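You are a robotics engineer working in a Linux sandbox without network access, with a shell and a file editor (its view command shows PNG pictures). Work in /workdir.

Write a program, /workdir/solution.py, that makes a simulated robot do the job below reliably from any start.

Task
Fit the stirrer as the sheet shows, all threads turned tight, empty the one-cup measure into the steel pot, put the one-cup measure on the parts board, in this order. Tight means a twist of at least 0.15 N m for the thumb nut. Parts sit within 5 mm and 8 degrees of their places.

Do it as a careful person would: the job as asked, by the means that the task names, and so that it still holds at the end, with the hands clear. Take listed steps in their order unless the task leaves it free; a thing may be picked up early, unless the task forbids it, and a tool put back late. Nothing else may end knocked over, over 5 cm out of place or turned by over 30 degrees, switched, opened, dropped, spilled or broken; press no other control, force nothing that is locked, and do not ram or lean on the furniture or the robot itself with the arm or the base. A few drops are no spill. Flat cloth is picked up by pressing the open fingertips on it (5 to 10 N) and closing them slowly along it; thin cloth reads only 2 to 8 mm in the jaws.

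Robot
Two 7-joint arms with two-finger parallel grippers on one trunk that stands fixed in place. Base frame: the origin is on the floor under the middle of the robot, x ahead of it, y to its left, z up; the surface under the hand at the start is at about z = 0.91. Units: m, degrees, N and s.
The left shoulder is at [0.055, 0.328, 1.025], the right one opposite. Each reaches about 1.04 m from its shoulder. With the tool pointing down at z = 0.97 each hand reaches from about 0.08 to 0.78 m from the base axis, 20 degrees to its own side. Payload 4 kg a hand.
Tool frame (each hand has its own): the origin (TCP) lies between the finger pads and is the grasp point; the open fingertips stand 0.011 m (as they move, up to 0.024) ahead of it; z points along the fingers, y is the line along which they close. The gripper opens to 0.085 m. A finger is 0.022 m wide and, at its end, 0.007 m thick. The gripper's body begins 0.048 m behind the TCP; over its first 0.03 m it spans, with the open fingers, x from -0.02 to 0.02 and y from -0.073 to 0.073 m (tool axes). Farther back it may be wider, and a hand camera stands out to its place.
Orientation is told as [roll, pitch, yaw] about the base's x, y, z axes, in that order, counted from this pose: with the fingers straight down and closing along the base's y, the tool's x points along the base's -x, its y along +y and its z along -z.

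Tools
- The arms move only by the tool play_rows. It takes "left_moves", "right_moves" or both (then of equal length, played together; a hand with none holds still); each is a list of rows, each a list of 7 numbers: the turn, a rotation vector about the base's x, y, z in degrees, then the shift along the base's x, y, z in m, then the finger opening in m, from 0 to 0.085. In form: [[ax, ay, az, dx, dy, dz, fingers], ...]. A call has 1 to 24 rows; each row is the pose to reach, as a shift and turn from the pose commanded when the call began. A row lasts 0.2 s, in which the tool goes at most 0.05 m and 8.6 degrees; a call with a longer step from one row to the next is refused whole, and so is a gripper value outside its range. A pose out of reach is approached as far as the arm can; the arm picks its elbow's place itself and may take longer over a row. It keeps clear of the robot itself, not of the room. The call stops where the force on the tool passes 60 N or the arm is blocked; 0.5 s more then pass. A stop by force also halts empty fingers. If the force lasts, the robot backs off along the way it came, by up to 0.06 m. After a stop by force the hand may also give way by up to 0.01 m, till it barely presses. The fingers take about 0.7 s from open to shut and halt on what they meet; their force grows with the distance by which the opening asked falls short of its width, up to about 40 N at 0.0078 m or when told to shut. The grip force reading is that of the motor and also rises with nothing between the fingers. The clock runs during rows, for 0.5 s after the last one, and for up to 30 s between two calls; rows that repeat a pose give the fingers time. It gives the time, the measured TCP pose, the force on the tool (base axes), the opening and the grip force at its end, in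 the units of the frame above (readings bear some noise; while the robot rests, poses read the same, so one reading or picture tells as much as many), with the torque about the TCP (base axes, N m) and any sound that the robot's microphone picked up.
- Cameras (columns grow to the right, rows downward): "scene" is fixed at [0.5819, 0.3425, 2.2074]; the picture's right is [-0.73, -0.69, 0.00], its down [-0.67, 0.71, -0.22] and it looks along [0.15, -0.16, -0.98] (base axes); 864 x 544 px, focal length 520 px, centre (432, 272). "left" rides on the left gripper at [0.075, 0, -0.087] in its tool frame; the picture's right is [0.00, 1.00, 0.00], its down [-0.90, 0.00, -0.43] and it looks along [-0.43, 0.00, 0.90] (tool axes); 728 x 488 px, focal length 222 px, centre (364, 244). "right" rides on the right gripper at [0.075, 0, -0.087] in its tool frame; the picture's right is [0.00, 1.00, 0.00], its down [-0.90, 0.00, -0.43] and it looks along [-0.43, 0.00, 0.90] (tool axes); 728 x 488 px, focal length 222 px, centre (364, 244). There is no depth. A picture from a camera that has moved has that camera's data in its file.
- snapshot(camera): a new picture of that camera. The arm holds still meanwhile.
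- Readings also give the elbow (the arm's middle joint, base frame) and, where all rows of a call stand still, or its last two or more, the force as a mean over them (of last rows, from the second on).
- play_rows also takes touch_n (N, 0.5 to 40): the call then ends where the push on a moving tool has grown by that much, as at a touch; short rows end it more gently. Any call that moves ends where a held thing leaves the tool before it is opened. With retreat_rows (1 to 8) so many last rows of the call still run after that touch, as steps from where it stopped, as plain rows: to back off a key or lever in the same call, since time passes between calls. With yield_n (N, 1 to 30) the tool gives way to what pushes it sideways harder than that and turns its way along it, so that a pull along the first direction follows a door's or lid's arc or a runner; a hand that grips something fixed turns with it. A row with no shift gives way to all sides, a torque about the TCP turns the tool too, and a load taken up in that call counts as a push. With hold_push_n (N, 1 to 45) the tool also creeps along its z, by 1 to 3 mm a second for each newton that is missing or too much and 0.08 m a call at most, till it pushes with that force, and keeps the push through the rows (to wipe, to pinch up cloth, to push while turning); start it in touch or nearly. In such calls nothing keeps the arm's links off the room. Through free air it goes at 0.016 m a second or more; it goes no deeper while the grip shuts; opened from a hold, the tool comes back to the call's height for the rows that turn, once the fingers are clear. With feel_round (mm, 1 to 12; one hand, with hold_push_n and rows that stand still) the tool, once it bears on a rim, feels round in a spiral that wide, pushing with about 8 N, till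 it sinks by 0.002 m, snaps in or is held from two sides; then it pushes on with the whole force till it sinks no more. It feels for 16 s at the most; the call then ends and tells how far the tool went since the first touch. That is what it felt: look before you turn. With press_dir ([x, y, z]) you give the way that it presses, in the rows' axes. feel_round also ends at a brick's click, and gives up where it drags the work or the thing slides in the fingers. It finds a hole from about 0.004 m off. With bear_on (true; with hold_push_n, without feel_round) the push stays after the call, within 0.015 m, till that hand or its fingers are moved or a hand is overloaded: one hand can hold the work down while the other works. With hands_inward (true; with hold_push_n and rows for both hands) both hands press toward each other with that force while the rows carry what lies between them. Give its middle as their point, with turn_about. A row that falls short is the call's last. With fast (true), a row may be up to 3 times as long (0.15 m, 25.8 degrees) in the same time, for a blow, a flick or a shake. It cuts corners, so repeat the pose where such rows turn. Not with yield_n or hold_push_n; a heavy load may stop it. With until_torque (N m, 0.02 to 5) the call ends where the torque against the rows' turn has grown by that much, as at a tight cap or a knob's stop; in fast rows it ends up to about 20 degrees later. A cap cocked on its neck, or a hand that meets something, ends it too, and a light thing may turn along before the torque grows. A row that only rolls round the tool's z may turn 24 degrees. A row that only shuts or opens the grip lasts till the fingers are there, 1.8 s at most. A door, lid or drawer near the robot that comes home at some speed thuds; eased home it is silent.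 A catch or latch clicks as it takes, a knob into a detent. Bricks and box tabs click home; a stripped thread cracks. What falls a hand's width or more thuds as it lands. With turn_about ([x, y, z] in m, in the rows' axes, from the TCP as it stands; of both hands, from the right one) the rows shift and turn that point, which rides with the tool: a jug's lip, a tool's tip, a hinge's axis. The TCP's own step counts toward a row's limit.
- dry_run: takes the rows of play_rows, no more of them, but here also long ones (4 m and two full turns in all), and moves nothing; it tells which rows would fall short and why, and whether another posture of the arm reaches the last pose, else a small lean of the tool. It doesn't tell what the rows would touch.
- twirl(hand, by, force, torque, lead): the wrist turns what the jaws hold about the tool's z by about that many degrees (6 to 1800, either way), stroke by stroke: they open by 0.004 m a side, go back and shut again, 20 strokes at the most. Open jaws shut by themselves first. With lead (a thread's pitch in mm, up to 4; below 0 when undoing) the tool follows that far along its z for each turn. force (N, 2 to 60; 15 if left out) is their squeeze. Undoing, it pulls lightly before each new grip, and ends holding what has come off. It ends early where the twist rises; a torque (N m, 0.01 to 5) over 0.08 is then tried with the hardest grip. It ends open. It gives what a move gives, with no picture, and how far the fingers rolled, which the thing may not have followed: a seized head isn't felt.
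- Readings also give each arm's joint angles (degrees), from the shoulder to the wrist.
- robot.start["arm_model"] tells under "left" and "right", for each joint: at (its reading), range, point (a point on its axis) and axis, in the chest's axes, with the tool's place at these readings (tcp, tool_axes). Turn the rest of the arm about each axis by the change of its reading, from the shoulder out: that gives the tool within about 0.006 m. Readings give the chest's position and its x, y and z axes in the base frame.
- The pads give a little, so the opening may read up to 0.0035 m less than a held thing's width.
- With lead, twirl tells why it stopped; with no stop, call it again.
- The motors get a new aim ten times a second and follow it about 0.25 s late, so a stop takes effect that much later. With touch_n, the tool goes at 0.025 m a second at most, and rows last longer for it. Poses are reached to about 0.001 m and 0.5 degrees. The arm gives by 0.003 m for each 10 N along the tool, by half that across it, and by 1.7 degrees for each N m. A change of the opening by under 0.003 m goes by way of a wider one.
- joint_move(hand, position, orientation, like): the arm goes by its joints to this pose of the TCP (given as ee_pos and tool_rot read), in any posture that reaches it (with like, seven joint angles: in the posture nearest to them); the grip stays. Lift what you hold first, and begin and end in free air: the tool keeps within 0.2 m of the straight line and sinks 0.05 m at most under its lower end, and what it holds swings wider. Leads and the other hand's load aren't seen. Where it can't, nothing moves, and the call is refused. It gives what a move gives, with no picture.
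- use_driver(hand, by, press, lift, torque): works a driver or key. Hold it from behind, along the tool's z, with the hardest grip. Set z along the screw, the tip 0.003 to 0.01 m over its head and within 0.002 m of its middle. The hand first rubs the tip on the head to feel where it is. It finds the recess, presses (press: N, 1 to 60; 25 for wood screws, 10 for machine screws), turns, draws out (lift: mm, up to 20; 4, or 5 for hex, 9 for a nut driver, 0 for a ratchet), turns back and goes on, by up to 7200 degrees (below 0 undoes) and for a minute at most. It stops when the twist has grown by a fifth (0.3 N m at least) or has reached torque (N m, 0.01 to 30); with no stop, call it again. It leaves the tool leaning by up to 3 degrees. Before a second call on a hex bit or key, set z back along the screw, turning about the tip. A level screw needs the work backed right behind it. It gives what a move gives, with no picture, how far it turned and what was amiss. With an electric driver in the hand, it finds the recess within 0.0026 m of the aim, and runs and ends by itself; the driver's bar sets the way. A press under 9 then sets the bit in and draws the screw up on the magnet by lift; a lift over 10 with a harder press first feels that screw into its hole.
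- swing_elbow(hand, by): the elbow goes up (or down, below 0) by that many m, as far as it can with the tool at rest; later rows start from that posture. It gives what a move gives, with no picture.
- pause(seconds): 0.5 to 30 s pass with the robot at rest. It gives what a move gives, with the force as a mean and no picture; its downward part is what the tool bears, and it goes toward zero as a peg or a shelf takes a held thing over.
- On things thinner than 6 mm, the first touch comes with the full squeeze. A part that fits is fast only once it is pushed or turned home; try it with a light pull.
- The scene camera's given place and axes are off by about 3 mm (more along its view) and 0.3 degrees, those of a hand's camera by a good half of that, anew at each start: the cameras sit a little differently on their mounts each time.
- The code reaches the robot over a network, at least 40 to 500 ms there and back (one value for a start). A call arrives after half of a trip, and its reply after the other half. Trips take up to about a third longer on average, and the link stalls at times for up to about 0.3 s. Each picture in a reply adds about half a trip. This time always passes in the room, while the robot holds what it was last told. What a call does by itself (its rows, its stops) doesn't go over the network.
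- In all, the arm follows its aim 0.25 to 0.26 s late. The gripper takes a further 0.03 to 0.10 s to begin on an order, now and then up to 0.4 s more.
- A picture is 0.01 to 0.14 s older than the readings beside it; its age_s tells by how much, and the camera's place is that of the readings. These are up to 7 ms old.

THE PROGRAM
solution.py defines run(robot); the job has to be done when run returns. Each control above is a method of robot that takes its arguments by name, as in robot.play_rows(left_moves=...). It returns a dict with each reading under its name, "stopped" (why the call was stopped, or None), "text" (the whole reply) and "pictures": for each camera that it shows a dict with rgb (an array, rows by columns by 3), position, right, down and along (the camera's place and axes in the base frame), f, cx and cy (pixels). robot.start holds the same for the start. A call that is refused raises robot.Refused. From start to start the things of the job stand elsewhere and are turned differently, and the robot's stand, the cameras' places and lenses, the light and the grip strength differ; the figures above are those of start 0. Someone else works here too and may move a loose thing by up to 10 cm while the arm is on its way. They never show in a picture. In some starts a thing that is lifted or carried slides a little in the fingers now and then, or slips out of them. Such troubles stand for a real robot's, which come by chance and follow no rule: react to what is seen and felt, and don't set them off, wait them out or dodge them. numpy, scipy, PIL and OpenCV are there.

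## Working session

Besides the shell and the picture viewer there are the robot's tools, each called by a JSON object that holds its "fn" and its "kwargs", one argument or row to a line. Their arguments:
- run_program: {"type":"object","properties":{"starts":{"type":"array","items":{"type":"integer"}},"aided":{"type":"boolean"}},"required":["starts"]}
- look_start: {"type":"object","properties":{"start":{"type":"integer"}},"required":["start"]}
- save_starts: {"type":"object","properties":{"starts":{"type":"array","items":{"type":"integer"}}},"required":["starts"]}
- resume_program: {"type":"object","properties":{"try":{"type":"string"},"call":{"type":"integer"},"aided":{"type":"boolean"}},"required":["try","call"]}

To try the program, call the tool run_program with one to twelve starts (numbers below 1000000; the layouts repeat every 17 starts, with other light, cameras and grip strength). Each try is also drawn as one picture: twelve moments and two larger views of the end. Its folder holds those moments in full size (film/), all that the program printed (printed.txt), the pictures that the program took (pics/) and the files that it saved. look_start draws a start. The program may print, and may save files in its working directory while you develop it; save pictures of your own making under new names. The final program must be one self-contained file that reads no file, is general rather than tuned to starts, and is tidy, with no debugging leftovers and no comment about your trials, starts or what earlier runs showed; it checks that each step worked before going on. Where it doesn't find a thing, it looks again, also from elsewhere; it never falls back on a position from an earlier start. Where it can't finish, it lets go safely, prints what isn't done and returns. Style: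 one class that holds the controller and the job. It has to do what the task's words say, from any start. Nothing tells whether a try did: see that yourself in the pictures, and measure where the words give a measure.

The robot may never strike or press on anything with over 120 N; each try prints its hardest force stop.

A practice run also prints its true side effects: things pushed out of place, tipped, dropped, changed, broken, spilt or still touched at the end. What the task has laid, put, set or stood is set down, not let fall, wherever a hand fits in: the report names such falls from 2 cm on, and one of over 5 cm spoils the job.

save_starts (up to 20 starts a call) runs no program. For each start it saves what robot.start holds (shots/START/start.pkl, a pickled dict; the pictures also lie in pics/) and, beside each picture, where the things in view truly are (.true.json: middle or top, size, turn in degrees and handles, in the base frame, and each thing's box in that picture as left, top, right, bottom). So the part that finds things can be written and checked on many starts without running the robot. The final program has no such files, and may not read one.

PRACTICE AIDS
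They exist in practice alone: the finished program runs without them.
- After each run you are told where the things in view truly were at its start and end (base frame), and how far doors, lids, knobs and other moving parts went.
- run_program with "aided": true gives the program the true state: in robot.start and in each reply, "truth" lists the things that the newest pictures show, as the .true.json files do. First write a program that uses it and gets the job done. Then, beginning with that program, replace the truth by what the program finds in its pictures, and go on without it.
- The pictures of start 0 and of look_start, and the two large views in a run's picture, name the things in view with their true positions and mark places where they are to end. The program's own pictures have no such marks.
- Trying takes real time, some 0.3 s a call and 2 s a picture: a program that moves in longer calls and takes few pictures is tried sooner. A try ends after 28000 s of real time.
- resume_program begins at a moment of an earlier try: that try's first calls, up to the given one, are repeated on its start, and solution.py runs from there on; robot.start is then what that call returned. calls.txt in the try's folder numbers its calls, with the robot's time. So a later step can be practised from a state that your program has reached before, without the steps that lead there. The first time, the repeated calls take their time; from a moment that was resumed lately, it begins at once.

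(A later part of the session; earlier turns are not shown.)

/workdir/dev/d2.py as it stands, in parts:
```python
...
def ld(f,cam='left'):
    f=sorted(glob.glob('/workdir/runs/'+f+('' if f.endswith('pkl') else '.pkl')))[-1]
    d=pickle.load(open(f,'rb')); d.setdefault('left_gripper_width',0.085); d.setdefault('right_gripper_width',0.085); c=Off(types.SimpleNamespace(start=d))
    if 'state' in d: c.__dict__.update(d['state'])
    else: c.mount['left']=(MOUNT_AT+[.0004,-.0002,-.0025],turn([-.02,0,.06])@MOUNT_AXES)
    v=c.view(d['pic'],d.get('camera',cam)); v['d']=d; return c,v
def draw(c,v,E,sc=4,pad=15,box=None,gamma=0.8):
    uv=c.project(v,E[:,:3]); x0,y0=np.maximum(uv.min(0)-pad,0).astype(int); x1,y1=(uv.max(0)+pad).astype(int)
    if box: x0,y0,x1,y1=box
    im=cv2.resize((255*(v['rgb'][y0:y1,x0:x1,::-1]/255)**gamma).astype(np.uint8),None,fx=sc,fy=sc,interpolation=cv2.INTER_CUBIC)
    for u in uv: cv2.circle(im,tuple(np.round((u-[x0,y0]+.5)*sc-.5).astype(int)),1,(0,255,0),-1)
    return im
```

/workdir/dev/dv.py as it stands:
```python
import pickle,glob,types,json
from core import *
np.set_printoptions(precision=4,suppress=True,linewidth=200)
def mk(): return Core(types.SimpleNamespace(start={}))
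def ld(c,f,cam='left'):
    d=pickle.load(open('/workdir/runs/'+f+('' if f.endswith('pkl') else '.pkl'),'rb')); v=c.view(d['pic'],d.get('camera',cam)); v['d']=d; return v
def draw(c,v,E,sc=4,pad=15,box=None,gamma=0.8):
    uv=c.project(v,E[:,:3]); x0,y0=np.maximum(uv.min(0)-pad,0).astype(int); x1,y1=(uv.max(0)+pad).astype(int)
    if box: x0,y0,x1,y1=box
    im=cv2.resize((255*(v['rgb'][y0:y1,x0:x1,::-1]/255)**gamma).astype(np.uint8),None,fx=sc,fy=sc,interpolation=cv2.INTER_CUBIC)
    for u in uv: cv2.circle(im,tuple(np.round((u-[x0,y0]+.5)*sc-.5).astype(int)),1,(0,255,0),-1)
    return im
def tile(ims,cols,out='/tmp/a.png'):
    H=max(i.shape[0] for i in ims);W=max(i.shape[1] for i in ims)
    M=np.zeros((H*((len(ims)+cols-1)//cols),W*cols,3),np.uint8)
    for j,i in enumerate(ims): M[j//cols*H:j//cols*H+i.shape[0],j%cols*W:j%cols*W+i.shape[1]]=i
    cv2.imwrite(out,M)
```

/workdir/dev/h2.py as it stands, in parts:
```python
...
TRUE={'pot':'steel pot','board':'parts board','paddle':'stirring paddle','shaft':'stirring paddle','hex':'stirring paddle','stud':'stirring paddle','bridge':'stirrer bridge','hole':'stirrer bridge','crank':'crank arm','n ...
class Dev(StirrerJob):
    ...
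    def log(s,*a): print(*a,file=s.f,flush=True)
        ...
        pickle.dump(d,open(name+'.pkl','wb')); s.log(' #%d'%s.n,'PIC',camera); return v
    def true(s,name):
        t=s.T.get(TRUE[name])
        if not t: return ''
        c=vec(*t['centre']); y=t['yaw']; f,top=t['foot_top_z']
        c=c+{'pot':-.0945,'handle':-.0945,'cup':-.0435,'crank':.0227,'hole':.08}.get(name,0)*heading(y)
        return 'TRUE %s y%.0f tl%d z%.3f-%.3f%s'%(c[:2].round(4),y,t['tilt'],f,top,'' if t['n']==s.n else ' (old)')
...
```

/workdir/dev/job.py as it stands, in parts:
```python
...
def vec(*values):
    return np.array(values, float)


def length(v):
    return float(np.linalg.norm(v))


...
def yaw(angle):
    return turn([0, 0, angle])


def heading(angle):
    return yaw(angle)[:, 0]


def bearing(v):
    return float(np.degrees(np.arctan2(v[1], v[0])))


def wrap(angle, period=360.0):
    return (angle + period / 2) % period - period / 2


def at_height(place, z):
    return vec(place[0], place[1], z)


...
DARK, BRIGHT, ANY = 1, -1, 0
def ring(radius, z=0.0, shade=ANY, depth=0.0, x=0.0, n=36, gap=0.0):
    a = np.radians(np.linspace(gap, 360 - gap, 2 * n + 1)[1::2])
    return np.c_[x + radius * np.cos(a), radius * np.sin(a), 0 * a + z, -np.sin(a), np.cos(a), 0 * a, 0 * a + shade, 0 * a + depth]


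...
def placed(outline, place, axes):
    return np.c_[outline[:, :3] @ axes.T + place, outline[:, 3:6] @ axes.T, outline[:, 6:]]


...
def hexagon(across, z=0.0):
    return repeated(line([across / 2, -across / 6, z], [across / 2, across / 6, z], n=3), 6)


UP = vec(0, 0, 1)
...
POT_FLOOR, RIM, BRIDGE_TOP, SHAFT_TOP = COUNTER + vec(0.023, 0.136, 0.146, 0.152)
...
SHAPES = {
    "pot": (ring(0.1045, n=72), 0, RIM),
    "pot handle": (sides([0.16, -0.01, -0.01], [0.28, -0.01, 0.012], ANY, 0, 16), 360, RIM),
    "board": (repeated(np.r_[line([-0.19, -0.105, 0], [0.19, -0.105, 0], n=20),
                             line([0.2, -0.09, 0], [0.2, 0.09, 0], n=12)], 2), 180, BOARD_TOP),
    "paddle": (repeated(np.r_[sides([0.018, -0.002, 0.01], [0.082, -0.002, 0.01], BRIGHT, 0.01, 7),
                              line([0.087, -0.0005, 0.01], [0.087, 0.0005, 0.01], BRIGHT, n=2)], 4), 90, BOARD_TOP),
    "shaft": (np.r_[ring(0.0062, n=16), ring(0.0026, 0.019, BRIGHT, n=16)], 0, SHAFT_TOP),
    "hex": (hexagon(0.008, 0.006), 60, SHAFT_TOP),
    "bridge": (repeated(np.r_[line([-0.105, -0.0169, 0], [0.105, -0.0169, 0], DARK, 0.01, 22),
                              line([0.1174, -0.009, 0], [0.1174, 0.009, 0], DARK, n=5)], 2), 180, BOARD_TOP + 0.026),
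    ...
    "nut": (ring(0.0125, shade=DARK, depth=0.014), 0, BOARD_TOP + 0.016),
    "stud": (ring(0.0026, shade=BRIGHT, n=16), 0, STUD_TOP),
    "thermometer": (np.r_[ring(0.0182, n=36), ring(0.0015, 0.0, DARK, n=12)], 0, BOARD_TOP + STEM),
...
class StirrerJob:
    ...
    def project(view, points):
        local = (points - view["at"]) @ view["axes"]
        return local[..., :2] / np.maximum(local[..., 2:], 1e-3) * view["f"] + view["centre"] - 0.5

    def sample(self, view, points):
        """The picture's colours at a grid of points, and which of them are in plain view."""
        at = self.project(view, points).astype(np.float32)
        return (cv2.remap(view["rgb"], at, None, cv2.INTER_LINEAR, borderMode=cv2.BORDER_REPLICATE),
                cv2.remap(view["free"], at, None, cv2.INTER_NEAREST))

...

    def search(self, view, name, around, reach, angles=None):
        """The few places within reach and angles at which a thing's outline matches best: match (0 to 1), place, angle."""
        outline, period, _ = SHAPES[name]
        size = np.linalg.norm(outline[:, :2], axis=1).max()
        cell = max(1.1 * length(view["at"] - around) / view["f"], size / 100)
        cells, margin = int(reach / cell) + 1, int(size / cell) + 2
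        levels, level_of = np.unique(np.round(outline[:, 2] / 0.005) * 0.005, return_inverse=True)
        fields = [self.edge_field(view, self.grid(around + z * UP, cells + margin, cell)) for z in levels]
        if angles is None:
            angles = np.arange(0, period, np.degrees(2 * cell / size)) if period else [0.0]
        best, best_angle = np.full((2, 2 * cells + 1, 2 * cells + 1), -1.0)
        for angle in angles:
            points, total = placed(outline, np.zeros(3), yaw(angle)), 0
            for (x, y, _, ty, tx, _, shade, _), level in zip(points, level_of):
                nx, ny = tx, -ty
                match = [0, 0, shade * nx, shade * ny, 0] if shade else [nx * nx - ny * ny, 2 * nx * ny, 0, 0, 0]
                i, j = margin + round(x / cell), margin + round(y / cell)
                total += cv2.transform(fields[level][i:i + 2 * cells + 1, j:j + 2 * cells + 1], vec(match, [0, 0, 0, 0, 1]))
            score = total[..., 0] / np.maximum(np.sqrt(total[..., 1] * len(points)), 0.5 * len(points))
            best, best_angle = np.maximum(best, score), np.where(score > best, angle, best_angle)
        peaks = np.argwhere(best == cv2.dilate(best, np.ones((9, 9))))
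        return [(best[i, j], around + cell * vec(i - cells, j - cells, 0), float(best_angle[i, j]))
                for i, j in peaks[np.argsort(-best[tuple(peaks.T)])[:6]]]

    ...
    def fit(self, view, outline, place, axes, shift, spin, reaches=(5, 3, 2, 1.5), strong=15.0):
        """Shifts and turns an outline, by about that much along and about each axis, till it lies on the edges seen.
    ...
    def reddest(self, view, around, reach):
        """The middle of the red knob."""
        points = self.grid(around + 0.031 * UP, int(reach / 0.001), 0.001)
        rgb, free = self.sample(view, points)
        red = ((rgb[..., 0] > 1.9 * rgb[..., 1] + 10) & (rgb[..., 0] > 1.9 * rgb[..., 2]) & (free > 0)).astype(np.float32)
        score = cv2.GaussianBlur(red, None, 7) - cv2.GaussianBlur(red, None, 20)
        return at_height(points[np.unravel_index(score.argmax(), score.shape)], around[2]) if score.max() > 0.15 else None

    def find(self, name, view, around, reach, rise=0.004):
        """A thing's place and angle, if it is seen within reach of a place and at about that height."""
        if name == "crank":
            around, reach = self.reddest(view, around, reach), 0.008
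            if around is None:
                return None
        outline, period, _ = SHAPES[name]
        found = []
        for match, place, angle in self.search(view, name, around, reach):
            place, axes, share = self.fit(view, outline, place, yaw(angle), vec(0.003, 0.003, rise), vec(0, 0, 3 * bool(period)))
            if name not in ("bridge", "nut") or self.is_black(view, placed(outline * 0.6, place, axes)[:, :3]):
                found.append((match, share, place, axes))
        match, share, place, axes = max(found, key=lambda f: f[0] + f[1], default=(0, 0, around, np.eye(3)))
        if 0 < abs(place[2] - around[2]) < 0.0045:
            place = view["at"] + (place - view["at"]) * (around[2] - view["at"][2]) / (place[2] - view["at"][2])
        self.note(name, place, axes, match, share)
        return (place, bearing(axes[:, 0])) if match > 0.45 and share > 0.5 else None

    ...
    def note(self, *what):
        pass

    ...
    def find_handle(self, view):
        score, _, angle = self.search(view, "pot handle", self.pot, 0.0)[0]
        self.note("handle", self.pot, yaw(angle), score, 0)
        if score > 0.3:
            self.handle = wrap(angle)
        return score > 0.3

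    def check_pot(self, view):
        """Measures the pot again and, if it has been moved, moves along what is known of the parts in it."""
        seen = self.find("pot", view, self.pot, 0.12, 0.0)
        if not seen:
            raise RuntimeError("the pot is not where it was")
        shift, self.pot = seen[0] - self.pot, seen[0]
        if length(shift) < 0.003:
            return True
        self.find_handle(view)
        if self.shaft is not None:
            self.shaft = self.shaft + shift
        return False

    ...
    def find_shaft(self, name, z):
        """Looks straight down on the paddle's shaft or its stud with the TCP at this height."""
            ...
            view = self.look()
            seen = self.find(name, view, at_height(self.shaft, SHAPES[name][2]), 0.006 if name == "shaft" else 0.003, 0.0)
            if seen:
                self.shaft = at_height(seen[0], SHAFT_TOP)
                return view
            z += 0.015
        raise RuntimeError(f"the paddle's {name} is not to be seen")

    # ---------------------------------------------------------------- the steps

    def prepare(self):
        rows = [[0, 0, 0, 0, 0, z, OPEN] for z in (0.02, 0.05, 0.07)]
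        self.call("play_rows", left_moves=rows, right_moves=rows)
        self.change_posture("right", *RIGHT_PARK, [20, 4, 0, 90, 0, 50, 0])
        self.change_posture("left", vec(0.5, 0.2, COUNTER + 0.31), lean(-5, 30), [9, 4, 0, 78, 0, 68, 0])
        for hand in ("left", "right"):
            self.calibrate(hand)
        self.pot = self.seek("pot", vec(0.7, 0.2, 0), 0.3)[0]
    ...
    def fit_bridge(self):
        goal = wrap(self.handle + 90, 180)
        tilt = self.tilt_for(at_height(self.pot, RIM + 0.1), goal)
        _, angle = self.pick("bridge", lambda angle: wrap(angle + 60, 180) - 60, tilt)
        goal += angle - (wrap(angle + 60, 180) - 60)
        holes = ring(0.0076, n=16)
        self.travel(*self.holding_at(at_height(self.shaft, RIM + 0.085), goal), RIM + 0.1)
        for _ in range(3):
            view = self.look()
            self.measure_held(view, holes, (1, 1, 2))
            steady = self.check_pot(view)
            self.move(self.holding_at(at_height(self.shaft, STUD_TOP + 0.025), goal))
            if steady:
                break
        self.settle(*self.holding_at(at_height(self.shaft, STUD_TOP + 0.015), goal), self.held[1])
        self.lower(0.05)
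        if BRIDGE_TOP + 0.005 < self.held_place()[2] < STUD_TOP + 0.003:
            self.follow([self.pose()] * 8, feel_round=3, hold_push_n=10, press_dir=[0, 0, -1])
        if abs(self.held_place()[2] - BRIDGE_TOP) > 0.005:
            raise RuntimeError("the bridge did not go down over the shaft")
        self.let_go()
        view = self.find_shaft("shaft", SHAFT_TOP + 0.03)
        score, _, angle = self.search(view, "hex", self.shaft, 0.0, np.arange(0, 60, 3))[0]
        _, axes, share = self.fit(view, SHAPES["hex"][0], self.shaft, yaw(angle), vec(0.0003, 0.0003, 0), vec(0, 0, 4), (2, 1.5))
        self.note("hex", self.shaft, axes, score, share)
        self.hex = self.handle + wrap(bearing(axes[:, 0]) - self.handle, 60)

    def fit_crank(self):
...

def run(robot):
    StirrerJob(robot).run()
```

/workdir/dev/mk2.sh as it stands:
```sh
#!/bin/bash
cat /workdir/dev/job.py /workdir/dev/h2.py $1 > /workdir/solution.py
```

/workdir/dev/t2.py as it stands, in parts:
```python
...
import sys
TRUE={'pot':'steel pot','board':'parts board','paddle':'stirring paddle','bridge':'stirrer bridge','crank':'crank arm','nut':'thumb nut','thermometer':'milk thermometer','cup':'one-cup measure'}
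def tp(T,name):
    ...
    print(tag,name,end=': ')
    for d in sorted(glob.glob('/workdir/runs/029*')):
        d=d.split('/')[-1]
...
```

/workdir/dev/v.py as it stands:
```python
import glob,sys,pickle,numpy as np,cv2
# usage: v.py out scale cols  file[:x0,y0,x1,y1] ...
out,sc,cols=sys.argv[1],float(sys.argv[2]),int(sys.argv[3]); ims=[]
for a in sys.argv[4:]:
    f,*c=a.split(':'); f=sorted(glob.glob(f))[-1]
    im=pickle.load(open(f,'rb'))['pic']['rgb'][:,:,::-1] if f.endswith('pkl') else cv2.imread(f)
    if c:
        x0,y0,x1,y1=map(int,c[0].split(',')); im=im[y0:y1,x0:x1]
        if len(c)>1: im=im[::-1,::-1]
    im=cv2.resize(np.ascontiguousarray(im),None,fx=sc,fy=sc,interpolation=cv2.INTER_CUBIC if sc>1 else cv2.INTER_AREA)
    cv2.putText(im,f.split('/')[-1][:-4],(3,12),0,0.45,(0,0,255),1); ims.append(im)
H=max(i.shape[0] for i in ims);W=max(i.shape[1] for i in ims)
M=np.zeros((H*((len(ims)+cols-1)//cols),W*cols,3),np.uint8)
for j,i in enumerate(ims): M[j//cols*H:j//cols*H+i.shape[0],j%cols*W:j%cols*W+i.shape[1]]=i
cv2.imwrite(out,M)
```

View /tmp/a.png

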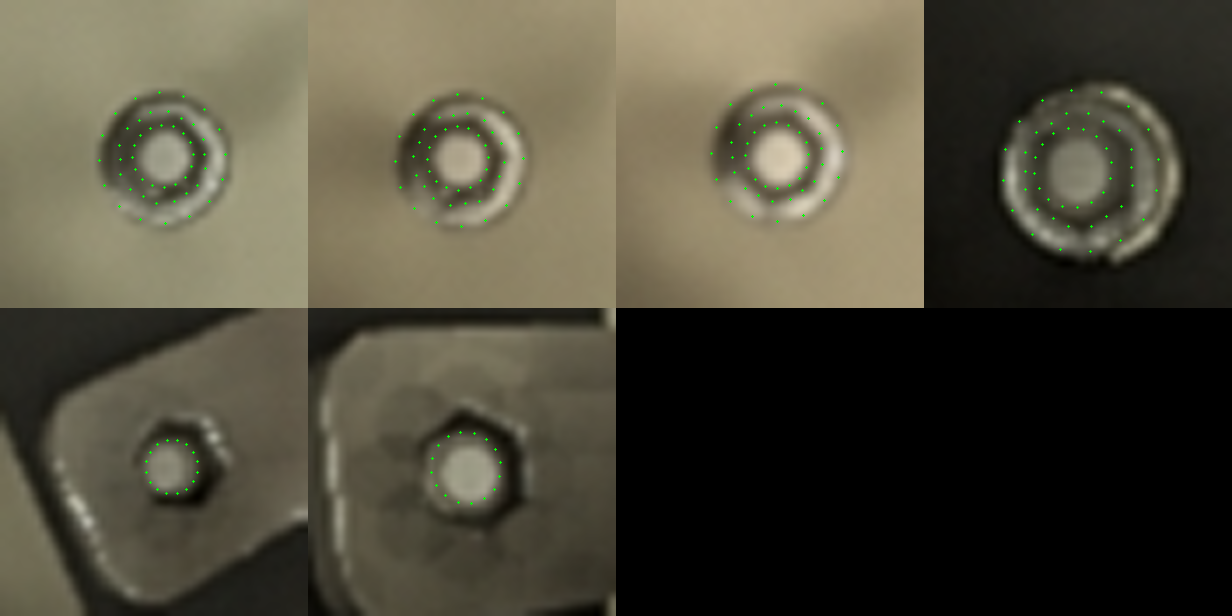

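```bash
cd /workdir/dev; sed -i 's/ring(0.0026, 0.019, BRIGHT/ring(0.0022, 0.019, BRIGHT/; s/(ring(0.0026, shade=BRIGHT, n=16), 0, STUD_TOP)/(ring(0.0022, shade=BRIGHT, n=16), 0, STUD_TOP)/' job.py
cat > t4.py <<'EOF'
from d2 import *
ims=[]
def hexang(c,v,p,r0=0.0038,r1=0.0046,h=0.008):
    a=np.arange(0,360,5.); r=np.linspace(r0,r1,5)
    pts=p+h*UP+r[:,None,None]*np.stack([np.cos(np.radians(a)),np.sin(np.radians(a)),0*a],1)
    rgb,_=c.sample(v,pts); z=(np.log(rgb.mean(2)).mean(0)*np.exp(6j*np.radians(a))).mean()
    return np.degrees(np.angle(z))/6%60,abs(z)
F=['030_start0/p032','030_start104/p032','030_start109/p031','012_start0/p002_shaft','030_start0/p018','030_start104/p018','030_start109/p018','030_start0/p023','030_start104/p023','030_start109/p023']+[d.split('/')[-1]+'/paddle_lo' for d in sorted(glob.glob('/workdir/runs/029*'))]
for f in F:
    try: c,v=ld(f)
    except IndexError: c,v=ld(f[:-2]+str(int(f[-2:])+1))
    T={t['name']:t for t in v['d']['truth'] if 'centre' in t}; t=T['stirring paddle']; p=vec(*t['centre'][:2],t['foot_top_z'][1]-.019)
    if t['foot_top_z'][1]-t['foot_top_z'][0]<0.15 and t['foot_top_z'][0]<0.92: p[2]=0.918+0.129
    R=[]; c.note=lambda *x:R.append(x); c.find('shaft',v,p+[.001,-.001,0],0.006,0); q=R[-1][1]
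    print(f,'d%.3f'%length(v['at']-p),((q-p)*1e3).round(1),'s%.2f %.2f'%R[-1][3:],'true',t['yaw']%60,*['| %.0f %.3f'%(wrap(x[0]-t['yaw'],60),x[1]) for x in(hexang(c,v,q),hexang(c,v,q,.0035,.0043),hexang(c,v,q,.004,.005),hexang(c,v,q,h=0.003))])
    u=c.project(v,p).astype(int)
    ims.append(draw(c,v,placed(SHAPES['shaft'][0],q,np.eye(3)),sc=5,box=(u[0]-24,u[1]-24,u[0]+24,u[1]+24),gamma=1))
cv2.imwrite('/tmp/a.png',np.vstack([np.hstack(ims[3:8]),np.hstack(ims[8:13])]))
EOF
python3 t4.py
```

```text
030_start0/p032 d0.157 [-0.1 -0.5  0. ] s0.74 0.84 true 58.0 | 1 0.030 | -0 0.028 | 2 0.026 | 0 0.032
030_start104/p032 d0.154 [0.2 1.  0. ] s0.79 0.88 true 57.0 | 2 0.036 | 2 0.034 | 3 0.028 | 2 0.038
030_start109/p031 d0.152 [ 0.9 -0.1  0. ] s0.76 0.94 true 2.0 | 4 0.034 | 2 0.033 | 6 0.031 | 3 0.033
012_start0/p002_shaft d0.127 [-0.7 -0.4  0. ] s0.83 0.81 true 56.0 | -2 0.049 | -2 0.052 | -4 0.037 | -3 0.053
030_start0/p018 d0.090 [-0.9 -2.7  0. ] s0.42 0.31 true 12.0 | -20 0.038 | -16 0.064 | 25 0.032 | -16 0.055
030_start104/p018 d0.088 [ 0.6 -0.5  0. ] s0.58 0.44 true 14.0 | 28 0.056 | -27 0.030 | 23 0.068 | 25 0.061
030_start109/p018 d0.084 [-0.1 -0.5  0. ] s0.91 0.62 true 15.0 | 1 0.072 | 1 0.091 | 2 0.039 | 1 0.096
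030_start0/p023 d0.090 [-1.4 -0.2  0. ] s0.69 0.91 true 57.0 | -1 0.047 | -1 0.055 | -4 0.031 | 0 0.061
030_start104/p023 d0.088 [-0.1  0.3  0. ] s0.59 0.78 true 57.0 | -0 0.061 | 1 0.047 | -1 0.048 | 1 0.067
030_start109/p023 d0.084 [-1.1 -0.6  0. ] s0.66 0.84 true 58.0 | 0 0.040 | 0 0.065 | -1 0.015 | 0 0.069
029_start102/paddle_lo d0.145 [-0.7 -0.5  0. ] s0.76 0.56 true 12.0 | 1 0.113 | -0 0.103 | 2 0.077 | -0 0.128
029_start104/paddle_lo d0.148 [-1.1  0.7  0. ] s0.85 0.69 true 14.0 | -0 0.054 | -1 0.062 | 0 0.039 | -0 0.062
029_start106/paddle_lo d0.153 [ 0.4 -0.7  0. ] s0.76 0.66 true 18.0 | 2 0.059 | 2 0.082 | 2 0.034 | 2 0.070
029_start109/paddle_lo d0.145 [-0.1 -0.2  0. ] s0.75 0.81 true 15.0 | 1 0.031 | 1 0.039 | 1 0.019 | 1 0.035
029_start110/paddle_lo d0.149 [-0.4  0.1  0. ] s0.85 0.69 true 16.0 | 0 0.046 | -0 0.060 | 1 0.026 | 0 0.052
029_start113/paddle_lo d0.147 [0.  0.8 0. ] s0.71 0.56 true 17.0 | -2 0.071 | -1 0.066 | -3 0.051 | -2 0.085
029_start117/paddle_lo d0.151 [-1.1 -0.4  0. ] s0.84 0.66 true 17.0 | -2 0.076 | -2 0.096 | -1 0.042 | -2 0.086
029_start118/paddle_lo d0.150 [0.3 1.4 0. ] s0.87 0.56 true 15.0 | 2 0.072 | 3 0.075 | 1 0.048 | 1 0.083
```

View /tmp/a.png

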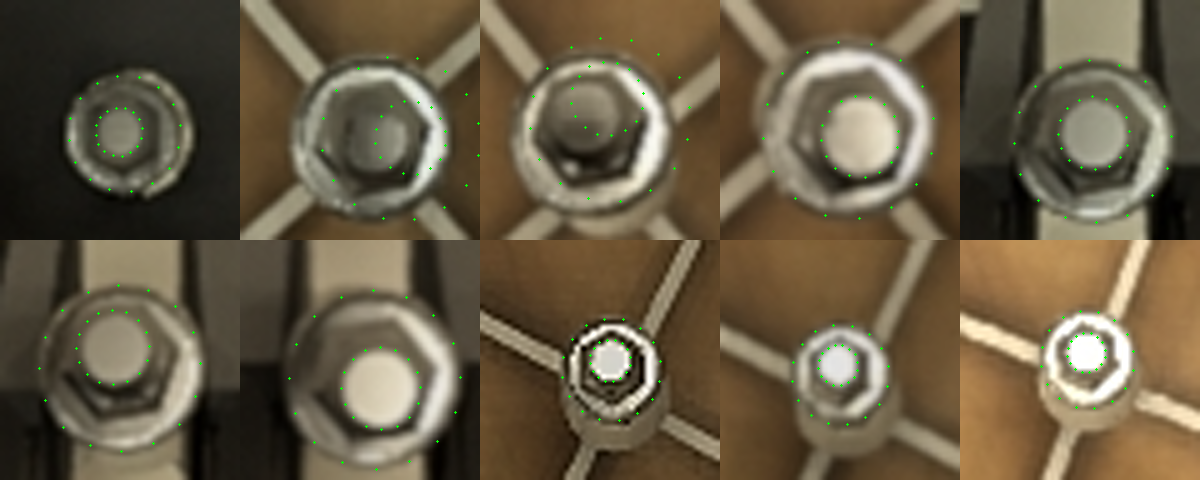

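```bash
cd /workdir/dev; python3 - <<'EOF'
s=open('job.py').read()
def rep(a,b,n=1):
    global s
    assert s.count(a)>=1,a
    if n==1: assert s.count(a)==1,(s.count(a),a)
    s=s.replace(a,b)
rep('''np.r_[ring(0.0062, n=16), ring(0.0022, 0.019, BRIGHT, n=16)]''','''np.r_[ring(0.0062, n=16), ring(0.0043, 0.003, DARK, n=16), ring(0.0022, 0.019, BRIGHT, n=16)]''')
rep('''    "hex": (hexagon(0.008, 0.006), 60, SHAFT_TOP),
''','')
rep('''        view = self.find_shaft("shaft", SHAFT_TOP + 0.03)
        score, _, angle = self.search(view, "hex", self.shaft, 0.0, np.arange(0, 60, 3))[0]
        _, axes, share = self.fit(view, SHAPES["hex"][0], self.shaft, yaw(angle), vec(0.0003, 0.0003, 0), vec(0, 0, 4), (2, 1.5))
        self.note("hex", self.shaft, axes, score, share)
        self.hex = self.handle + wrap(bearing(axes[:, 0]) - self.handle, 60)
''','''        self.hex = self.handle + wrap(self.hex_angle(self.find_shaft("shaft", SHAFT_TOP + 0.04)) - self.handle, 60)
        self.note("hex", self.shaft, yaw(self.hex), 0, 0)
''')
rep('''    # ---------------------------------------------------------------- the steps
''','''    def hex_angle(self, view):
        """Which way a flat of the shaft's hexagon faces: the bright shoulder shows beside the flats."""
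        rings = np.stack([ring(radius, 0.004, n=72)[:, :3] for radius in np.linspace(0.0036, 0.0045, 5)])
        light = np.log(self.sample(view, self.shaft + rings)[0].mean(2) + 5)
        return np.degrees(np.angle((light * np.exp(6j * np.arctan2(rings[..., 1], rings[..., 0]))).sum())) / 6

    # ---------------------------------------------------------------- the steps
''')
rep('''        if angles is None:
            angles = np.arange(0, period, np.degrees(2 * cell / size)) if period else [0.0]
''','')
rep('''        for angle in angles:
            points, total''','''        for angle in np.arange(0, period, np.degrees(2 * cell / size)) if period else [0.0]:
            points, total''')
rep('''def search(self, view, name, around, reach, angles=None):''','''def search(self, view, name, around, reach):''')
rep('''        if score > 0.3:
            self.handle = wrap(angle)
        return score > 0.3
''','''        if score > 0.4:
            axes = self.fit(view, SHAPES["pot handle"][0], self.pot, yaw(angle), vec(0, 0, 0.002), vec(0, 0, 2))[1]
            self.handle = bearing(axes[:, 0])
            self.note("handle", self.pot, axes, score, 0)
        return score > 0.4
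''')
open('job.py','w').write(s)
s=open('h2.py').read()
rep('''    def true(s,name):''','''    CHEAT=True
    def find(s,name,view,around,reach,rise=0.004):
        r=super().find(name,view,around,reach,rise)
        if r is None and s.CHEAT and TRUE[name] in s.T and reach!=0.006 or (r is None and s.CHEAT and name=='shaft' and s.T):
            t=s.T[TRUE[name]]; y=t['yaw']; c=vec(*t['centre'])+{'pot':-.0945,'cup':-.0435,'crank':.0227}.get(name,0)*heading(y)
            s.log('!! MISSED',name); print('MISSED',name,s.n); return at_height(c,around[2]),y
        return r
    def true(s,name):''')
open('h2.py','w').write(s)
EOF
python3 t4.py | cut -c1-90 | head -10; ./mk2.sh
```

```text
030_start0/p032 d0.157 [-0.1 -0.4  0. ] s0.76 0.83 true 58.0 | 1 0.032 | 0 0.029 | 2 0.028
030_start104/p032 d0.154 [0.1 1.1 0. ] s0.81 0.85 true 57.0 | 2 0.039 | 2 0.036 | 3 0.032 
030_start109/p031 d0.152 [ 0.9 -0.1  0. ] s0.78 0.85 true 2.0 | 4 0.034 | 2 0.033 | 6 0.03
012_start0/p002_shaft d0.127 [-0.8 -0.3  0. ] s0.77 0.88 true 56.0 | -2 0.051 | -1 0.052 |
030_start0/p018 d0.090 [-0.9 -0.3  0. ] s0.47 0.56 true 12.0 | 1 0.078 | 1 0.081 | 2 0.043
030_start104/p018 d0.088 [-0.5  1.   0. ] s0.58 0.54 true 14.0 | 1 0.079 | 0 0.063 | 1 0.0
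030_start109/p018 d0.084 [-0.1 -0.4  0. ] s0.82 0.65 true 15.0 | 1 0.072 | 1 0.091 | 2 0.0
030_start0/p023 d0.090 [-1.4 -0.2  0. ] s0.66 0.72 true 57.0 | -1 0.049 | -1 0.053 | -4 0.
030_start104/p023 d0.088 [0.  0.3 0. ] s0.52 0.83 true 57.0 | -0 0.060 | 1 0.041 | -1 0.05
030_start109/p023 d0.084 [-1.2 -0.7  0. ] s0.58 0.68 true 58.0 | 0 0.038 | 0 0.062 | -1 0.
```

{"fn": "run_program", "kwargs": {
  "starts": [104,109],
  "aided": true
}}

```text
start 104: the program ran to its end; ended at 187 s after 86 calls; force stops 0; side effects: none; picture: runs/031_start104/film.png
truly, at the start (base frame, m): stirring paddle middle [0.563, -0.041, 0.992], turned -46.0 degrees; stirrer bridge middle [0.628, -0.239, 0.934], turned -91.0 degrees; crank arm middle [0.508, -0.178, 0.94], turned -83.0 degrees; milk thermometer middle [0.528, -0.332, 0.98], turned -91.0 degrees; thumb nut middle [0.523, -0.26, 0.926], turned -91.0 degrees; one-cup measure middle [0.565, 0.212, 0.936], turned 77.0 degrees; steel pot middle [0.861, 0.066, 1.0], turned -64.0 degrees; parts board top [0.56, -0.166, 0.918], turned -91.0 degrees; parts board middle [0.56, -0.166, 0.939], turned -91.0 degrees; kitchen scale tare button middle [0.724, 0.38, 0.929], slid to -0.0 (shut 0.0, open 0.002); cooker oven dial middle [0.44, 0.63, 0.833], turned to 0.0 degrees (shut 0.0, open 260.0)
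truly, at the end (base frame, m): stirring paddle middle [0.822, 0.146, 1.007], turned -62.0 degrees; stirrer bridge middle [0.822, 0.146, 1.046], turned 28.0 degrees; crank arm middle [0.508, -0.178, 0.94], turned -83.0 degrees; milk thermometer middle [0.528, -0.332, 0.98], turned -91.0 degrees; thumb nut middle [0.523, -0.26, 0.926], turned -91.0 degrees; one-cup measure middle [0.565, 0.212, 0.936], turned 77.0 degrees; steel pot middle [0.861, 0.066, 1.0], turned -64.0 degrees; parts board top [0.56, -0.166, 0.918], turned -91.0 degrees; parts board middle [0.56, -0.166, 0.939], turned -91.0 degrees; glass measuring jug middle [0.807, -0.323, 0.968], turned -78.0 degrees; glass milk bottle middle [0.899, -0.198, 1.036], turned -90.0 degrees; short whisk middle [0.92, -0.072, 0.937], turned 2.0 degrees; orange bottle cap middle [0.843, -0.727, 1.085], turned 178.0 degrees; milk bottle cap middle [0.899, -0.198, 1.158], turned -90.0 degrees
truly, parts that move: kitchen scale tare button slides from 0 (shut) to 2 (open) mm: -0 at the start, -0 to -0 on the way, -0 at the end; cooker oven dial turns from 0 (shut) to 260 (open) degrees: 0 at the start, 0 to 0 on the way, 0 at the end; dial turns from 0 (shut) to 355 (open) degrees: 0 at the start, 0 to 0 on the way, 0 at the end
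FAILED the crank does not stay in its place

start 109: the program ran to its end; ended at 149 s after 80 calls; force stops 0; side effects: none; picture: runs/031_start109/film.png
truly, at the start (base frame, m): stirring paddle middle [0.403, 0.083, 0.992], turned -45.0 degrees; stirrer bridge middle [0.473, -0.114, 0.934], turned -90.0 degrees; crank arm middle [0.351, -0.055, 0.94], turned -82.0 degrees; milk thermometer middle [0.374, -0.209, 0.98], turned -90.0 degrees; thumb nut middle [0.368, -0.137, 0.926], turned -90.0 degrees; one-cup measure middle [0.404, 0.341, 0.936], turned 68.0 degrees; steel pot middle [0.711, 0.116, 1.0], turned -64.0 degrees; parts board top [0.403, -0.042, 0.918], turned -90.0 degrees; kitchen scale tare button middle [0.574, 0.43, 0.929], slid to -0.0 (shut 0.0, open 0.002); glass measuring jug middle [0.657, -0.273, 0.968], turned -78.0 degrees; parts board middle [0.403, -0.042, 0.939], turned -90.0 degrees; short wooden spoon middle [0.66, 0.362, 0.918], turned 0.0 degrees; kitchen scale middle [0.66, 0.485, 0.919], turned -90.0 degrees; black pot trivet middle [0.67, 0.2, 0.919], turned -90.0 degrees; top left drawer unit drawer middle [0.522, 0.272, 0.779], slid to 0.0 (shut 0.0, open 0.475); milk bottle cap middle [0.749, -0.148, 1.158], turned -90.0 degrees
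truly, at the end (base frame, m): stirring paddle middle [0.67, 0.202, 1.007], turned -63.0 degrees; stirrer bridge middle [0.67, 0.202, 1.046], turned 27.0 degrees; crank arm middle [0.351, -0.055, 0.94], turned -82.0 degrees; milk thermometer middle [0.374, -0.209, 0.98], turned -90.0 degrees; thumb nut middle [0.368, -0.137, 0.926], turned -90.0 degrees; one-cup measure middle [0.404, 0.341, 0.936], turned 68.0 degrees; steel pot middle [0.711, 0.116, 1.0], turned -64.0 degrees; parts board top [0.403, -0.042, 0.918], turned -90.0 degrees; parts board middle [0.403, -0.042, 0.939], turned -90.0 degrees; orange bottle cap middle [0.693, -0.677, 1.085], turned 178.0 degrees; orange bottle cap middle [0.74, -0.616, 1.085], turned -128.0 degrees; small milk bottle middle [0.693, -0.677, 1.0], turned 178.0 degrees; glass measuring jug middle [0.657, -0.273, 0.968], turned -78.0 degrees; small milk bottle middle [0.74, -0.616, 1.0], turned -128.0 degrees; lid middle [0.653, -0.935, 1.141], turned -152.0 degrees; short whisk middle [0.77, -0.022, 0.937], turned 2.0 degrees
truly, parts that move: kitchen scale tare button slides from 0 (shut) to 2 (open) mm: -0 at the start, -0 to -0 on the way, -0 at the end; top left drawer unit drawer slides from 0 (shut) to 475 (open) mm: 0 at the start, 0 to 0 on the way, 0 at the end; dial turns from 0 (shut) to 355 (open) degrees: 0 at the start, 0 to 0 on the way, 0 at the end
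MISSED pot 44
FAILED the crank does not stay in its place
```

```bash
cd /workdir; cat > dev/lg.sh <<'EOF'
#!/bin/bash
# lg.sh run from-regex to-regex : compact log
sed -n "/$2/,/${3:-ZZZZ}/p" /workdir/runs/$1/log.txt | grep -v ' PIC ' | grep -v '^ #[0-9]* move<travel' | sed 's/<[a-z_<]* / /; s/  */ /g; s/\[ /[/g; s/ tl0.0//; s/ tl0 / /' | cut -c1-${4:-170}
EOF
chmod +x dev/lg.sh; dev/lg.sh 031_start109 '== fit_bridge' '#63 '; python3 dev/v.py /tmp/a.png 1 2 'runs/031_start109/p044.pkl' 'runs/031_start109/p060.pkl'
```

```text
== fit_bridge from call 31
 > bridge [0.4728 -0.1137 0.944 ] y89.9 sc0.80 sh0.94 TRUE [0.473 -0.114] y-90 z0.924-0.944
 > bridge [0.4727 -0.1143 0.944 ] y89.9 sc0.68 sh0.90 TRUE [0.473 -0.114] y-90 z0.924-0.944
 #36 move t82 [0.4737 -0.1149 0.9929] az-90.3 tl39.8 F [-0.6, -0.5, 0.2] T 0.0 w 0.0605
 #37 lower t84 [0.4723 -0.115 0.9538] az-90.0 tl40.2 F [0.1, -0.3, 0.3] T 0.0 w 0.0605
 > bridge [0.4728 -0.114 0.944 ] y89.9 sc0.58 sh0.91 TRUE [0.473 -0.114] y-90 z0.924-0.944
 #39 move t86 [0.4734 -0.1141 0.9527] az-90.0 tl40.2 F [0.1, 0.3, -0.2] T 0.0 w 0.0605
 #40 fingers t87 [0.4732 -0.1141 0.9532] az-90.0 tl39.8 F [0.0, -0.7, 1.3] T -0.01 w 0.0339
 #41 move t89 [0.4732 -0.1139 0.9832] az-90.0 tl39.8 F [0.7, -0.7, -1.3] T 0.03 w 0.0339
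 > held bridge [0.6699 0.2034 1.128 ] y-152.6 tl0.6 sc0.00 sh0.82 TRUE [0.669 0.203] y27 z1.109-1.130
 > pot [0.6697 0.2007 1.046 ] y0.0 sc0.49 sh0.47 TRUE [0.6696 0.2009] y-64 z0.928-1.072
!! MISSED pot
 #45 move t98 [0.6707 0.2025 1.1173] az27.4 tl39.4 F [-0.1, 0.4, -1.1] T -0.02 w 0.0339
 #46 move t99 [0.6706 0.2026 1.1064] az26.9 tl39.0 F [-0.1, 0.8, -0.5] T -0.01 w 0.0339
 #47 lower t104 [0.67 0.2024 1.0832] az26.8 tl39.0 F [0.5, -0.3, -0.1] T 0.02 w 0.0339
 #48 lower t109 [0.6703 0.2024 1.066 ] az26.8 tl39.3 F [0.2, -0.5, -0.1] T -0.01 w 0.0339 stopped in row 21 TOUCH
 #49 fingers t110 [0.6704 0.2024 1.0659] az26.8 tl39.3 F [-0.2, 0.1, -0.6] T -0.02 w 0.0604
 #50 move t112 [0.671 0.2012 1.1164] az26.8 tl39.3 F [0.1, -0.1, 0.1] T 0.01 w 0.0604
 #51 move t115 [0.6687 0.2043 1.1014] az-11.4 tl39.8 F [0.8, 0.0, -0.1] T -0.02 w 0.0853
 > shaft [0.6699 0.2025 1.062 ] y0.0 sc0.74 sh0.79 TRUE [0.67 0.202] y-63 z0.933-1.081
 > hex [0.6699 0.2025 1.062 ] y-61.6 sc0.00 sh0.00 TRUE [0.67 0.202] y-63 z0.933-1.081
 truth:
== fit_crank from call 52
 > crank [0.3545 -0.0772 0.926 ] y-82.1 sc0.81 sh0.88 TRUE [0.3542 -0.0775] y-82 z0.918-0.962
 > crank [0.3541 -0.0774 0.926 ] y-82.0 sc0.87 sh0.98 TRUE [0.3542 -0.0775] y-82 z0.918-0.962
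 #57 move t124 [0.3494 -0.0778 1.0016] az8.1 tl39.9 F [-0.2, 0.4, 1.0] T 0.02 w 0.0454
 #58 lower t126 [0.348 -0.0782 0.9625] az8.1 tl39.9 F [-0.8, 0.2, -0.1] T -0.04 w 0.0454
 > crank [0.3539 -0.0775 0.926 ] y-82.7 sc0.65 sh1.00 TRUE [0.3542 -0.0775] y-82 z0.918-0.962
 #62 move t129 [0.3488 -0.0771 1.0018] az7.3 tl40.2 F [0.1, -0.4, -0.2] T -0.01 w 0.0454
 #63 lower t132 [0.3501 -0.0785 0.9617] az7.3 tl40.2 F [0.8, 0.5, -0.2] T 0.02 w 0.0454Traceback (most recent call last):
  File "/workdir/dev/v.py", line 5, in <module>
    f,*c=a.split(':'); f=sorted(glob.glob(f))[-1]
                         ~~~~~~~~~~~~~~~~~~~~^^^^
IndexError: list index out of range
```

View /tmp/a.png

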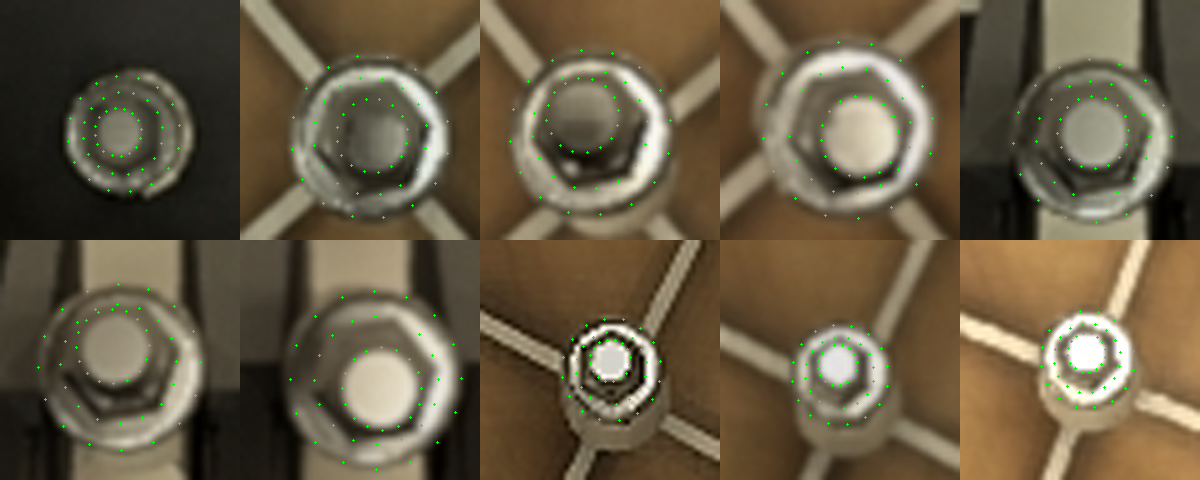

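```bash
cd /workdir/dev; cat > ed.py <<'EOF'
import sys
class Ed:
    def __init__(s,f='job.py'): s.f='/workdir/dev/'+f; s.s=open(s.f).read()
    def __call__(s,a,b,n=1):
        assert s.s.count(a)>=1,('missing',a)
        if n==1: assert s.s.count(a)==1,(s.s.count(a),a)
        s.s=s.s.replace(a,b)
    def method(s,name,new):
        import re
        m=re.search(r'(    @staticmethod\n)?    def %s\(.*?(?=\n    def |\n    @staticmethod|\n    # ------|\n\ndef )'%name,s.s,re.S); assert m,name
        s.s=s.s[:m.start()]+new.strip('\n')+'\n'+s.s[m.end():] if new else s.s[:m.start()]+s.s[m.end()+1:]
    def __enter__(s): return s
    def __exit__(s,t,*a):
        if t is None: open(s.f,'w').write(s.s); import ast; ast.parse(s.s)
EOF
python3 - <<'EOF'
from ed import *
with Ed() as rep:
    rep('self.reddest(view, around, reach), 0.008','self.reddest(view, around, reach + 0.04), 0.008')
    rep('def find(self, name, view, around, reach, rise=0.004):','def find(self, name, view, around, reach, rise=0.004, least=0.45):')
    rep('if match > 0.45 and share > 0.5 else None','if min(match, share) > least else None')
    rep('''        seen = self.find("pot", view, self.pot, 0.12, 0.0)
''','''        seen = self.find("pot", view, self.pot, 0.12, 0.0, 0.33)
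''')
with Ed('h2.py') as rep:
    rep('''rise=0.004):
        r=super().find(name,view,around,reach,rise)''','''*a,**k):
        r=super().find(name,view,around,reach,*a,**k)''')
    rep('''def run(robot):
    s=Dev(robot)
    try: s.run()''','''STEPS='prepare fit_paddle fit_bridge fit_crank fit_nut tighten_nut align_stirrer fit_thermometer empty_cup put_cup'.split()
RESUME=None
def run(robot):
    s=Dev(robot)
    try:
        if RESUME is None: s.run()
        else:
            s.__dict__.update(pickle.loads(RESUME[1]))
            for n in STEPS[STEPS.index(RESUME[0]):]:
                getattr(s,n)()
                if n==RESUME[2]: break''')
EOF
cat > rs.py <<'EOF'
# rs.py run step [last] [extra.py]: builds solution.py that resumes at that step; prints the call number
import sys,glob,os
run,step=sys.argv[1:3]; last=sys.argv[3] if len(sys.argv)>3 else ''
f=sorted(glob.glob('/workdir/runs/%s/state_%s_*.pkl'%(run,step)),key=lambda f:int(f.split('_')[-1][:-4]))[0]
os.system('/workdir/dev/mk2.sh '+' '.join(sys.argv[4:]))
open('/workdir/solution.py','a').write('\nRESUME=(%r,%r,%r)\n'%(step,open(f,'rb').read(),last)); print(f.split('_')[-1][:-4])
EOF
./mk2.sh; head -5 ../runs/031_start109/calls.txt; sed -n 50,54p ../runs/031_start109/calls.txt; ./lg.sh 031_start104 '== fit_bridge' '== fit_crank' | tail -12
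```

```text
1 1.2 s play_rows
2 7.0 s joint_move
3 15.9 s joint_move
4 16.0 s snapshot
5 16.3 s snapshot
50 112.2 s play_rows
51 114.7 s play_rows
52 114.8 s snapshot
53 118.8 s play_rows
54 119.0 s snapshot
 #50 settle t122 [0.8195 0.1507 1.1076] az28.4 tl48.5 F [-0.1, 0.3, -0.8] T 0.01 w 0.0342
 #51 settle t124 [0.8213 0.1499 1.1066] az28.4 tl48.5 F [0.4, -0.1, -1.0] T 0.01 w 0.0342
 #52 lower t130 [0.8222 0.1499 1.0826] az28.4 tl48.4 F [-0.6, 0.8, -1.5] T -0.01 w 0.0342
 #53 lower t132 [0.8221 0.15 1.0799] az28.4 tl48.4 F [-0.2, -1.0, 0.3] T 0.02 w 0.0342 stopped in row 7 TOUCH
 #54 fit_bridge t139 [0.8217 0.1462 1.0651] az28.2 tl49.8 F [-0.1, -0.4, 0.6] T 0.02 w 0.0342 the left tool went since the first touch: [-0.0005, -0.0039, -0.0147] stoppe
 #55 fingers t140 [0.8217 0.1462 1.0651] az28.3 tl49.8 F [0.4, 0.9, 0.8] T -0.01 w 0.0605
 #56 move t142 [0.8213 0.1463 1.1145] az28.3 tl49.8 F [0.3, 0.1, -0.1] T 0.0 w 0.0605
 #57 move t145 [0.8185 0.1494 1.1026] az-13.1 tl40.0 F [0.0, -0.2, 0.1] T -0.03 w 0.0856
 > shaft [0.8216 0.1467 1.062 ] y0.0 sc0.70 sh0.85 TRUE [0.822 0.146] y-62 z0.933-1.081
 > hex [0.8216 0.1467 1.062 ] y-60.0 sc0.00 sh0.00 TRUE [0.822 0.146] y-62 z0.933-1.081
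 truth:
== fit_crank from call 58
```

{"fn": "run_program", "kwargs": {
  "starts": [104,109],
  "aided": true
}}

```text
start 104: the program ran to its end; ended at 658 s after 219 calls; force stops 0; side effects: none; picture: runs/032_start104/film.png
truly, at the start (base frame, m): stirring paddle middle [0.563, -0.041, 0.992], turned -46.0 degrees; stirrer bridge middle [0.628, -0.239, 0.934], turned -91.0 degrees; crank arm middle [0.508, -0.178, 0.94], turned -83.0 degrees; milk thermometer middle [0.528, -0.332, 0.98], turned -91.0 degrees; thumb nut middle [0.523, -0.26, 0.926], turned -91.0 degrees; one-cup measure middle [0.565, 0.212, 0.936], turned 77.0 degrees; steel pot middle [0.861, 0.066, 1.0], turned -64.0 degrees; parts board top [0.56, -0.166, 0.918], turned -91.0 degrees; parts board middle [0.56, -0.166, 0.939], turned -91.0 degrees; kitchen scale tare button middle [0.724, 0.38, 0.929], slid to -0.0 (shut 0.0, open 0.002); cooker oven dial middle [0.44, 0.63, 0.833], turned to 0.0 degrees (shut 0.0, open 260.0)
truly, at the end (base frame, m): stirrer bridge middle [0.819, 0.151, 1.046], turned 27.0 degrees; crank arm middle [0.831, 0.129, 1.085], turned -64.0 degrees; milk thermometer middle [0.889, 0.187, 1.014], turned -44.0 degrees; thumb nut middle [0.82, 0.15, 1.079], turned -4.0 degrees; one-cup measure middle [0.543, -0.076, 0.944], turned 111.0 degrees; steel pot middle [0.862, 0.065, 1.0], turned -64.0 degrees; parts board top [0.56, -0.166, 0.918], turned -91.0 degrees; parts board middle [0.56, -0.166, 0.939], turned -91.0 degrees; black pot trivet middle [0.82, 0.15, 0.919], turned -90.0 degrees; short whisk middle [0.92, -0.072, 0.937], turned 2.0 degrees; glass milk bottle middle [0.899, -0.198, 1.036], turned -90.0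 degrees; milk bottle cap middle [0.899, -0.198, 1.158], turned -90.0 degrees; glass measuring jug middle [0.807, -0.323, 0.968], turned -78.0 degrees; orange bottle cap middle [0.843, -0.727, 1.085], turned 178.0 degrees
truly, parts that move: kitchen scale tare button slides from 0 (shut) to 2 (open) mm: -0 at the start, -0 to -0 on the way, -0 at the end; cooker oven dial turns from 0 (shut) to 260 (open) degrees: 0 at the start, 0 to 0 on the way, 0 at the end; dial turns from 0 (shut) to 355 (open) degrees: 0 at the start, 0 to 0 on the way, 0 at the end; top left drawer unit drawer slides from 0 (shut) to 475 (open) mm: 0 at the start, 0 to 0 on the way, 0 at the end; second left drawer unit drawer slides from 0 (shut) to 475 (open) mm: 0 at the start, 0 to 0 on the way, 0 at the end
MISSED crank 144
MISSED crank 151

start 109: the program ran to its end; ended at 590 s after 216 calls; force stops 0; side effects: one cup is still touched; picture: runs/032_start109/film.png
truly, at the start (base frame, m): stirring paddle middle [0.403, 0.083, 0.992], turned -45.0 degrees; stirrer bridge middle [0.473, -0.114, 0.934], turned -90.0 degrees; crank arm middle [0.351, -0.055, 0.94], turned -82.0 degrees; milk thermometer middle [0.374, -0.209, 0.98], turned -90.0 degrees; thumb nut middle [0.368, -0.137, 0.926], turned -90.0 degrees; one-cup measure middle [0.404, 0.341, 0.936], turned 68.0 degrees; steel pot middle [0.711, 0.116, 1.0], turned -64.0 degrees; parts board top [0.403, -0.042, 0.918], turned -90.0 degrees; kitchen scale tare button middle [0.574, 0.43, 0.929], slid to -0.0 (shut 0.0, open 0.002); glass measuring jug middle [0.657, -0.273, 0.968], turned -78.0 degrees; parts board middle [0.403, -0.042, 0.939], turned -90.0 degrees; short wooden spoon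 middle [0.66, 0.362, 0.918], turned 0.0 degrees; kitchen scale middle [0.66, 0.485, 0.919], turned -90.0 degrees; black pot trivet middle [0.67, 0.2, 0.919], turned -90.0 degrees; top left drawer unit drawer middle [0.522, 0.272, 0.779], slid to 0.0 (shut 0.0, open 0.475); milk bottle cap middle [0.749, -0.148, 1.158], turned -90.0 degrees
truly, at the end (base frame, m): stirring paddle middle [0.671, 0.201, 1.007], turned -53.0 degrees; stirrer bridge middle [0.671, 0.202, 1.046], turned 27.0 degrees; crank arm middle [0.682, 0.18, 1.085], turned -63.0 degrees; milk thermometer middle [0.742, 0.237, 1.014], turned -43.0 degrees; thumb nut middle [0.671, 0.201, 1.079], turned 1.0 degrees; one-cup measure middle [0.388, 0.051, 0.941], turned 118.0 degrees; steel pot middle [0.712, 0.115, 1.0], turned -64.0 degrees; parts board top [0.403, -0.042, 0.918], turned -90.0 degrees; parts board middle [0.403, -0.042, 0.939], turned -90.0 degrees; orange bottle cap middle [0.693, -0.677, 1.085], turned 178.0 degrees; black pot trivet middle [0.67, 0.2, 0.919], turned -90.0 degrees; orange bottle cap middle [0.74, -0.616, 1.085], turned -128.0 degrees; small milk bottle middle [0.693, -0.677, 1.0], turned 178.0 degrees; small milk bottle middle [0.74, -0.616, 1.0], turned -128.0 degrees; lid middle [0.653, -0.935, 1.141], turned -152.0 degrees; short whisk middle [0.77, -0.022, 0.937], turned 2.0 degrees
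truly, parts that move: kitchen scale tare button slides from 0 (shut) to 2 (open) mm: -0 at the start, -0 to -0 on the way, -0 at the end; top left drawer unit drawer slides from 0 (shut) to 475 (open) mm: 0 at the start, 0 to 0 on the way, 0 at the end; dial turns from 0 (shut) to 355 (open) degrees: 0 at the start, 0 to 0 on the way, 0 at the end; cooker oven dial turns from 0 (shut) to 260 (open) degrees: 0 at the start, 0 to 0 on the way, 0 at the end
MISSED crank 142
MISSED crank 149
MISSED pot 207
FAILED the cup left the fingers
```

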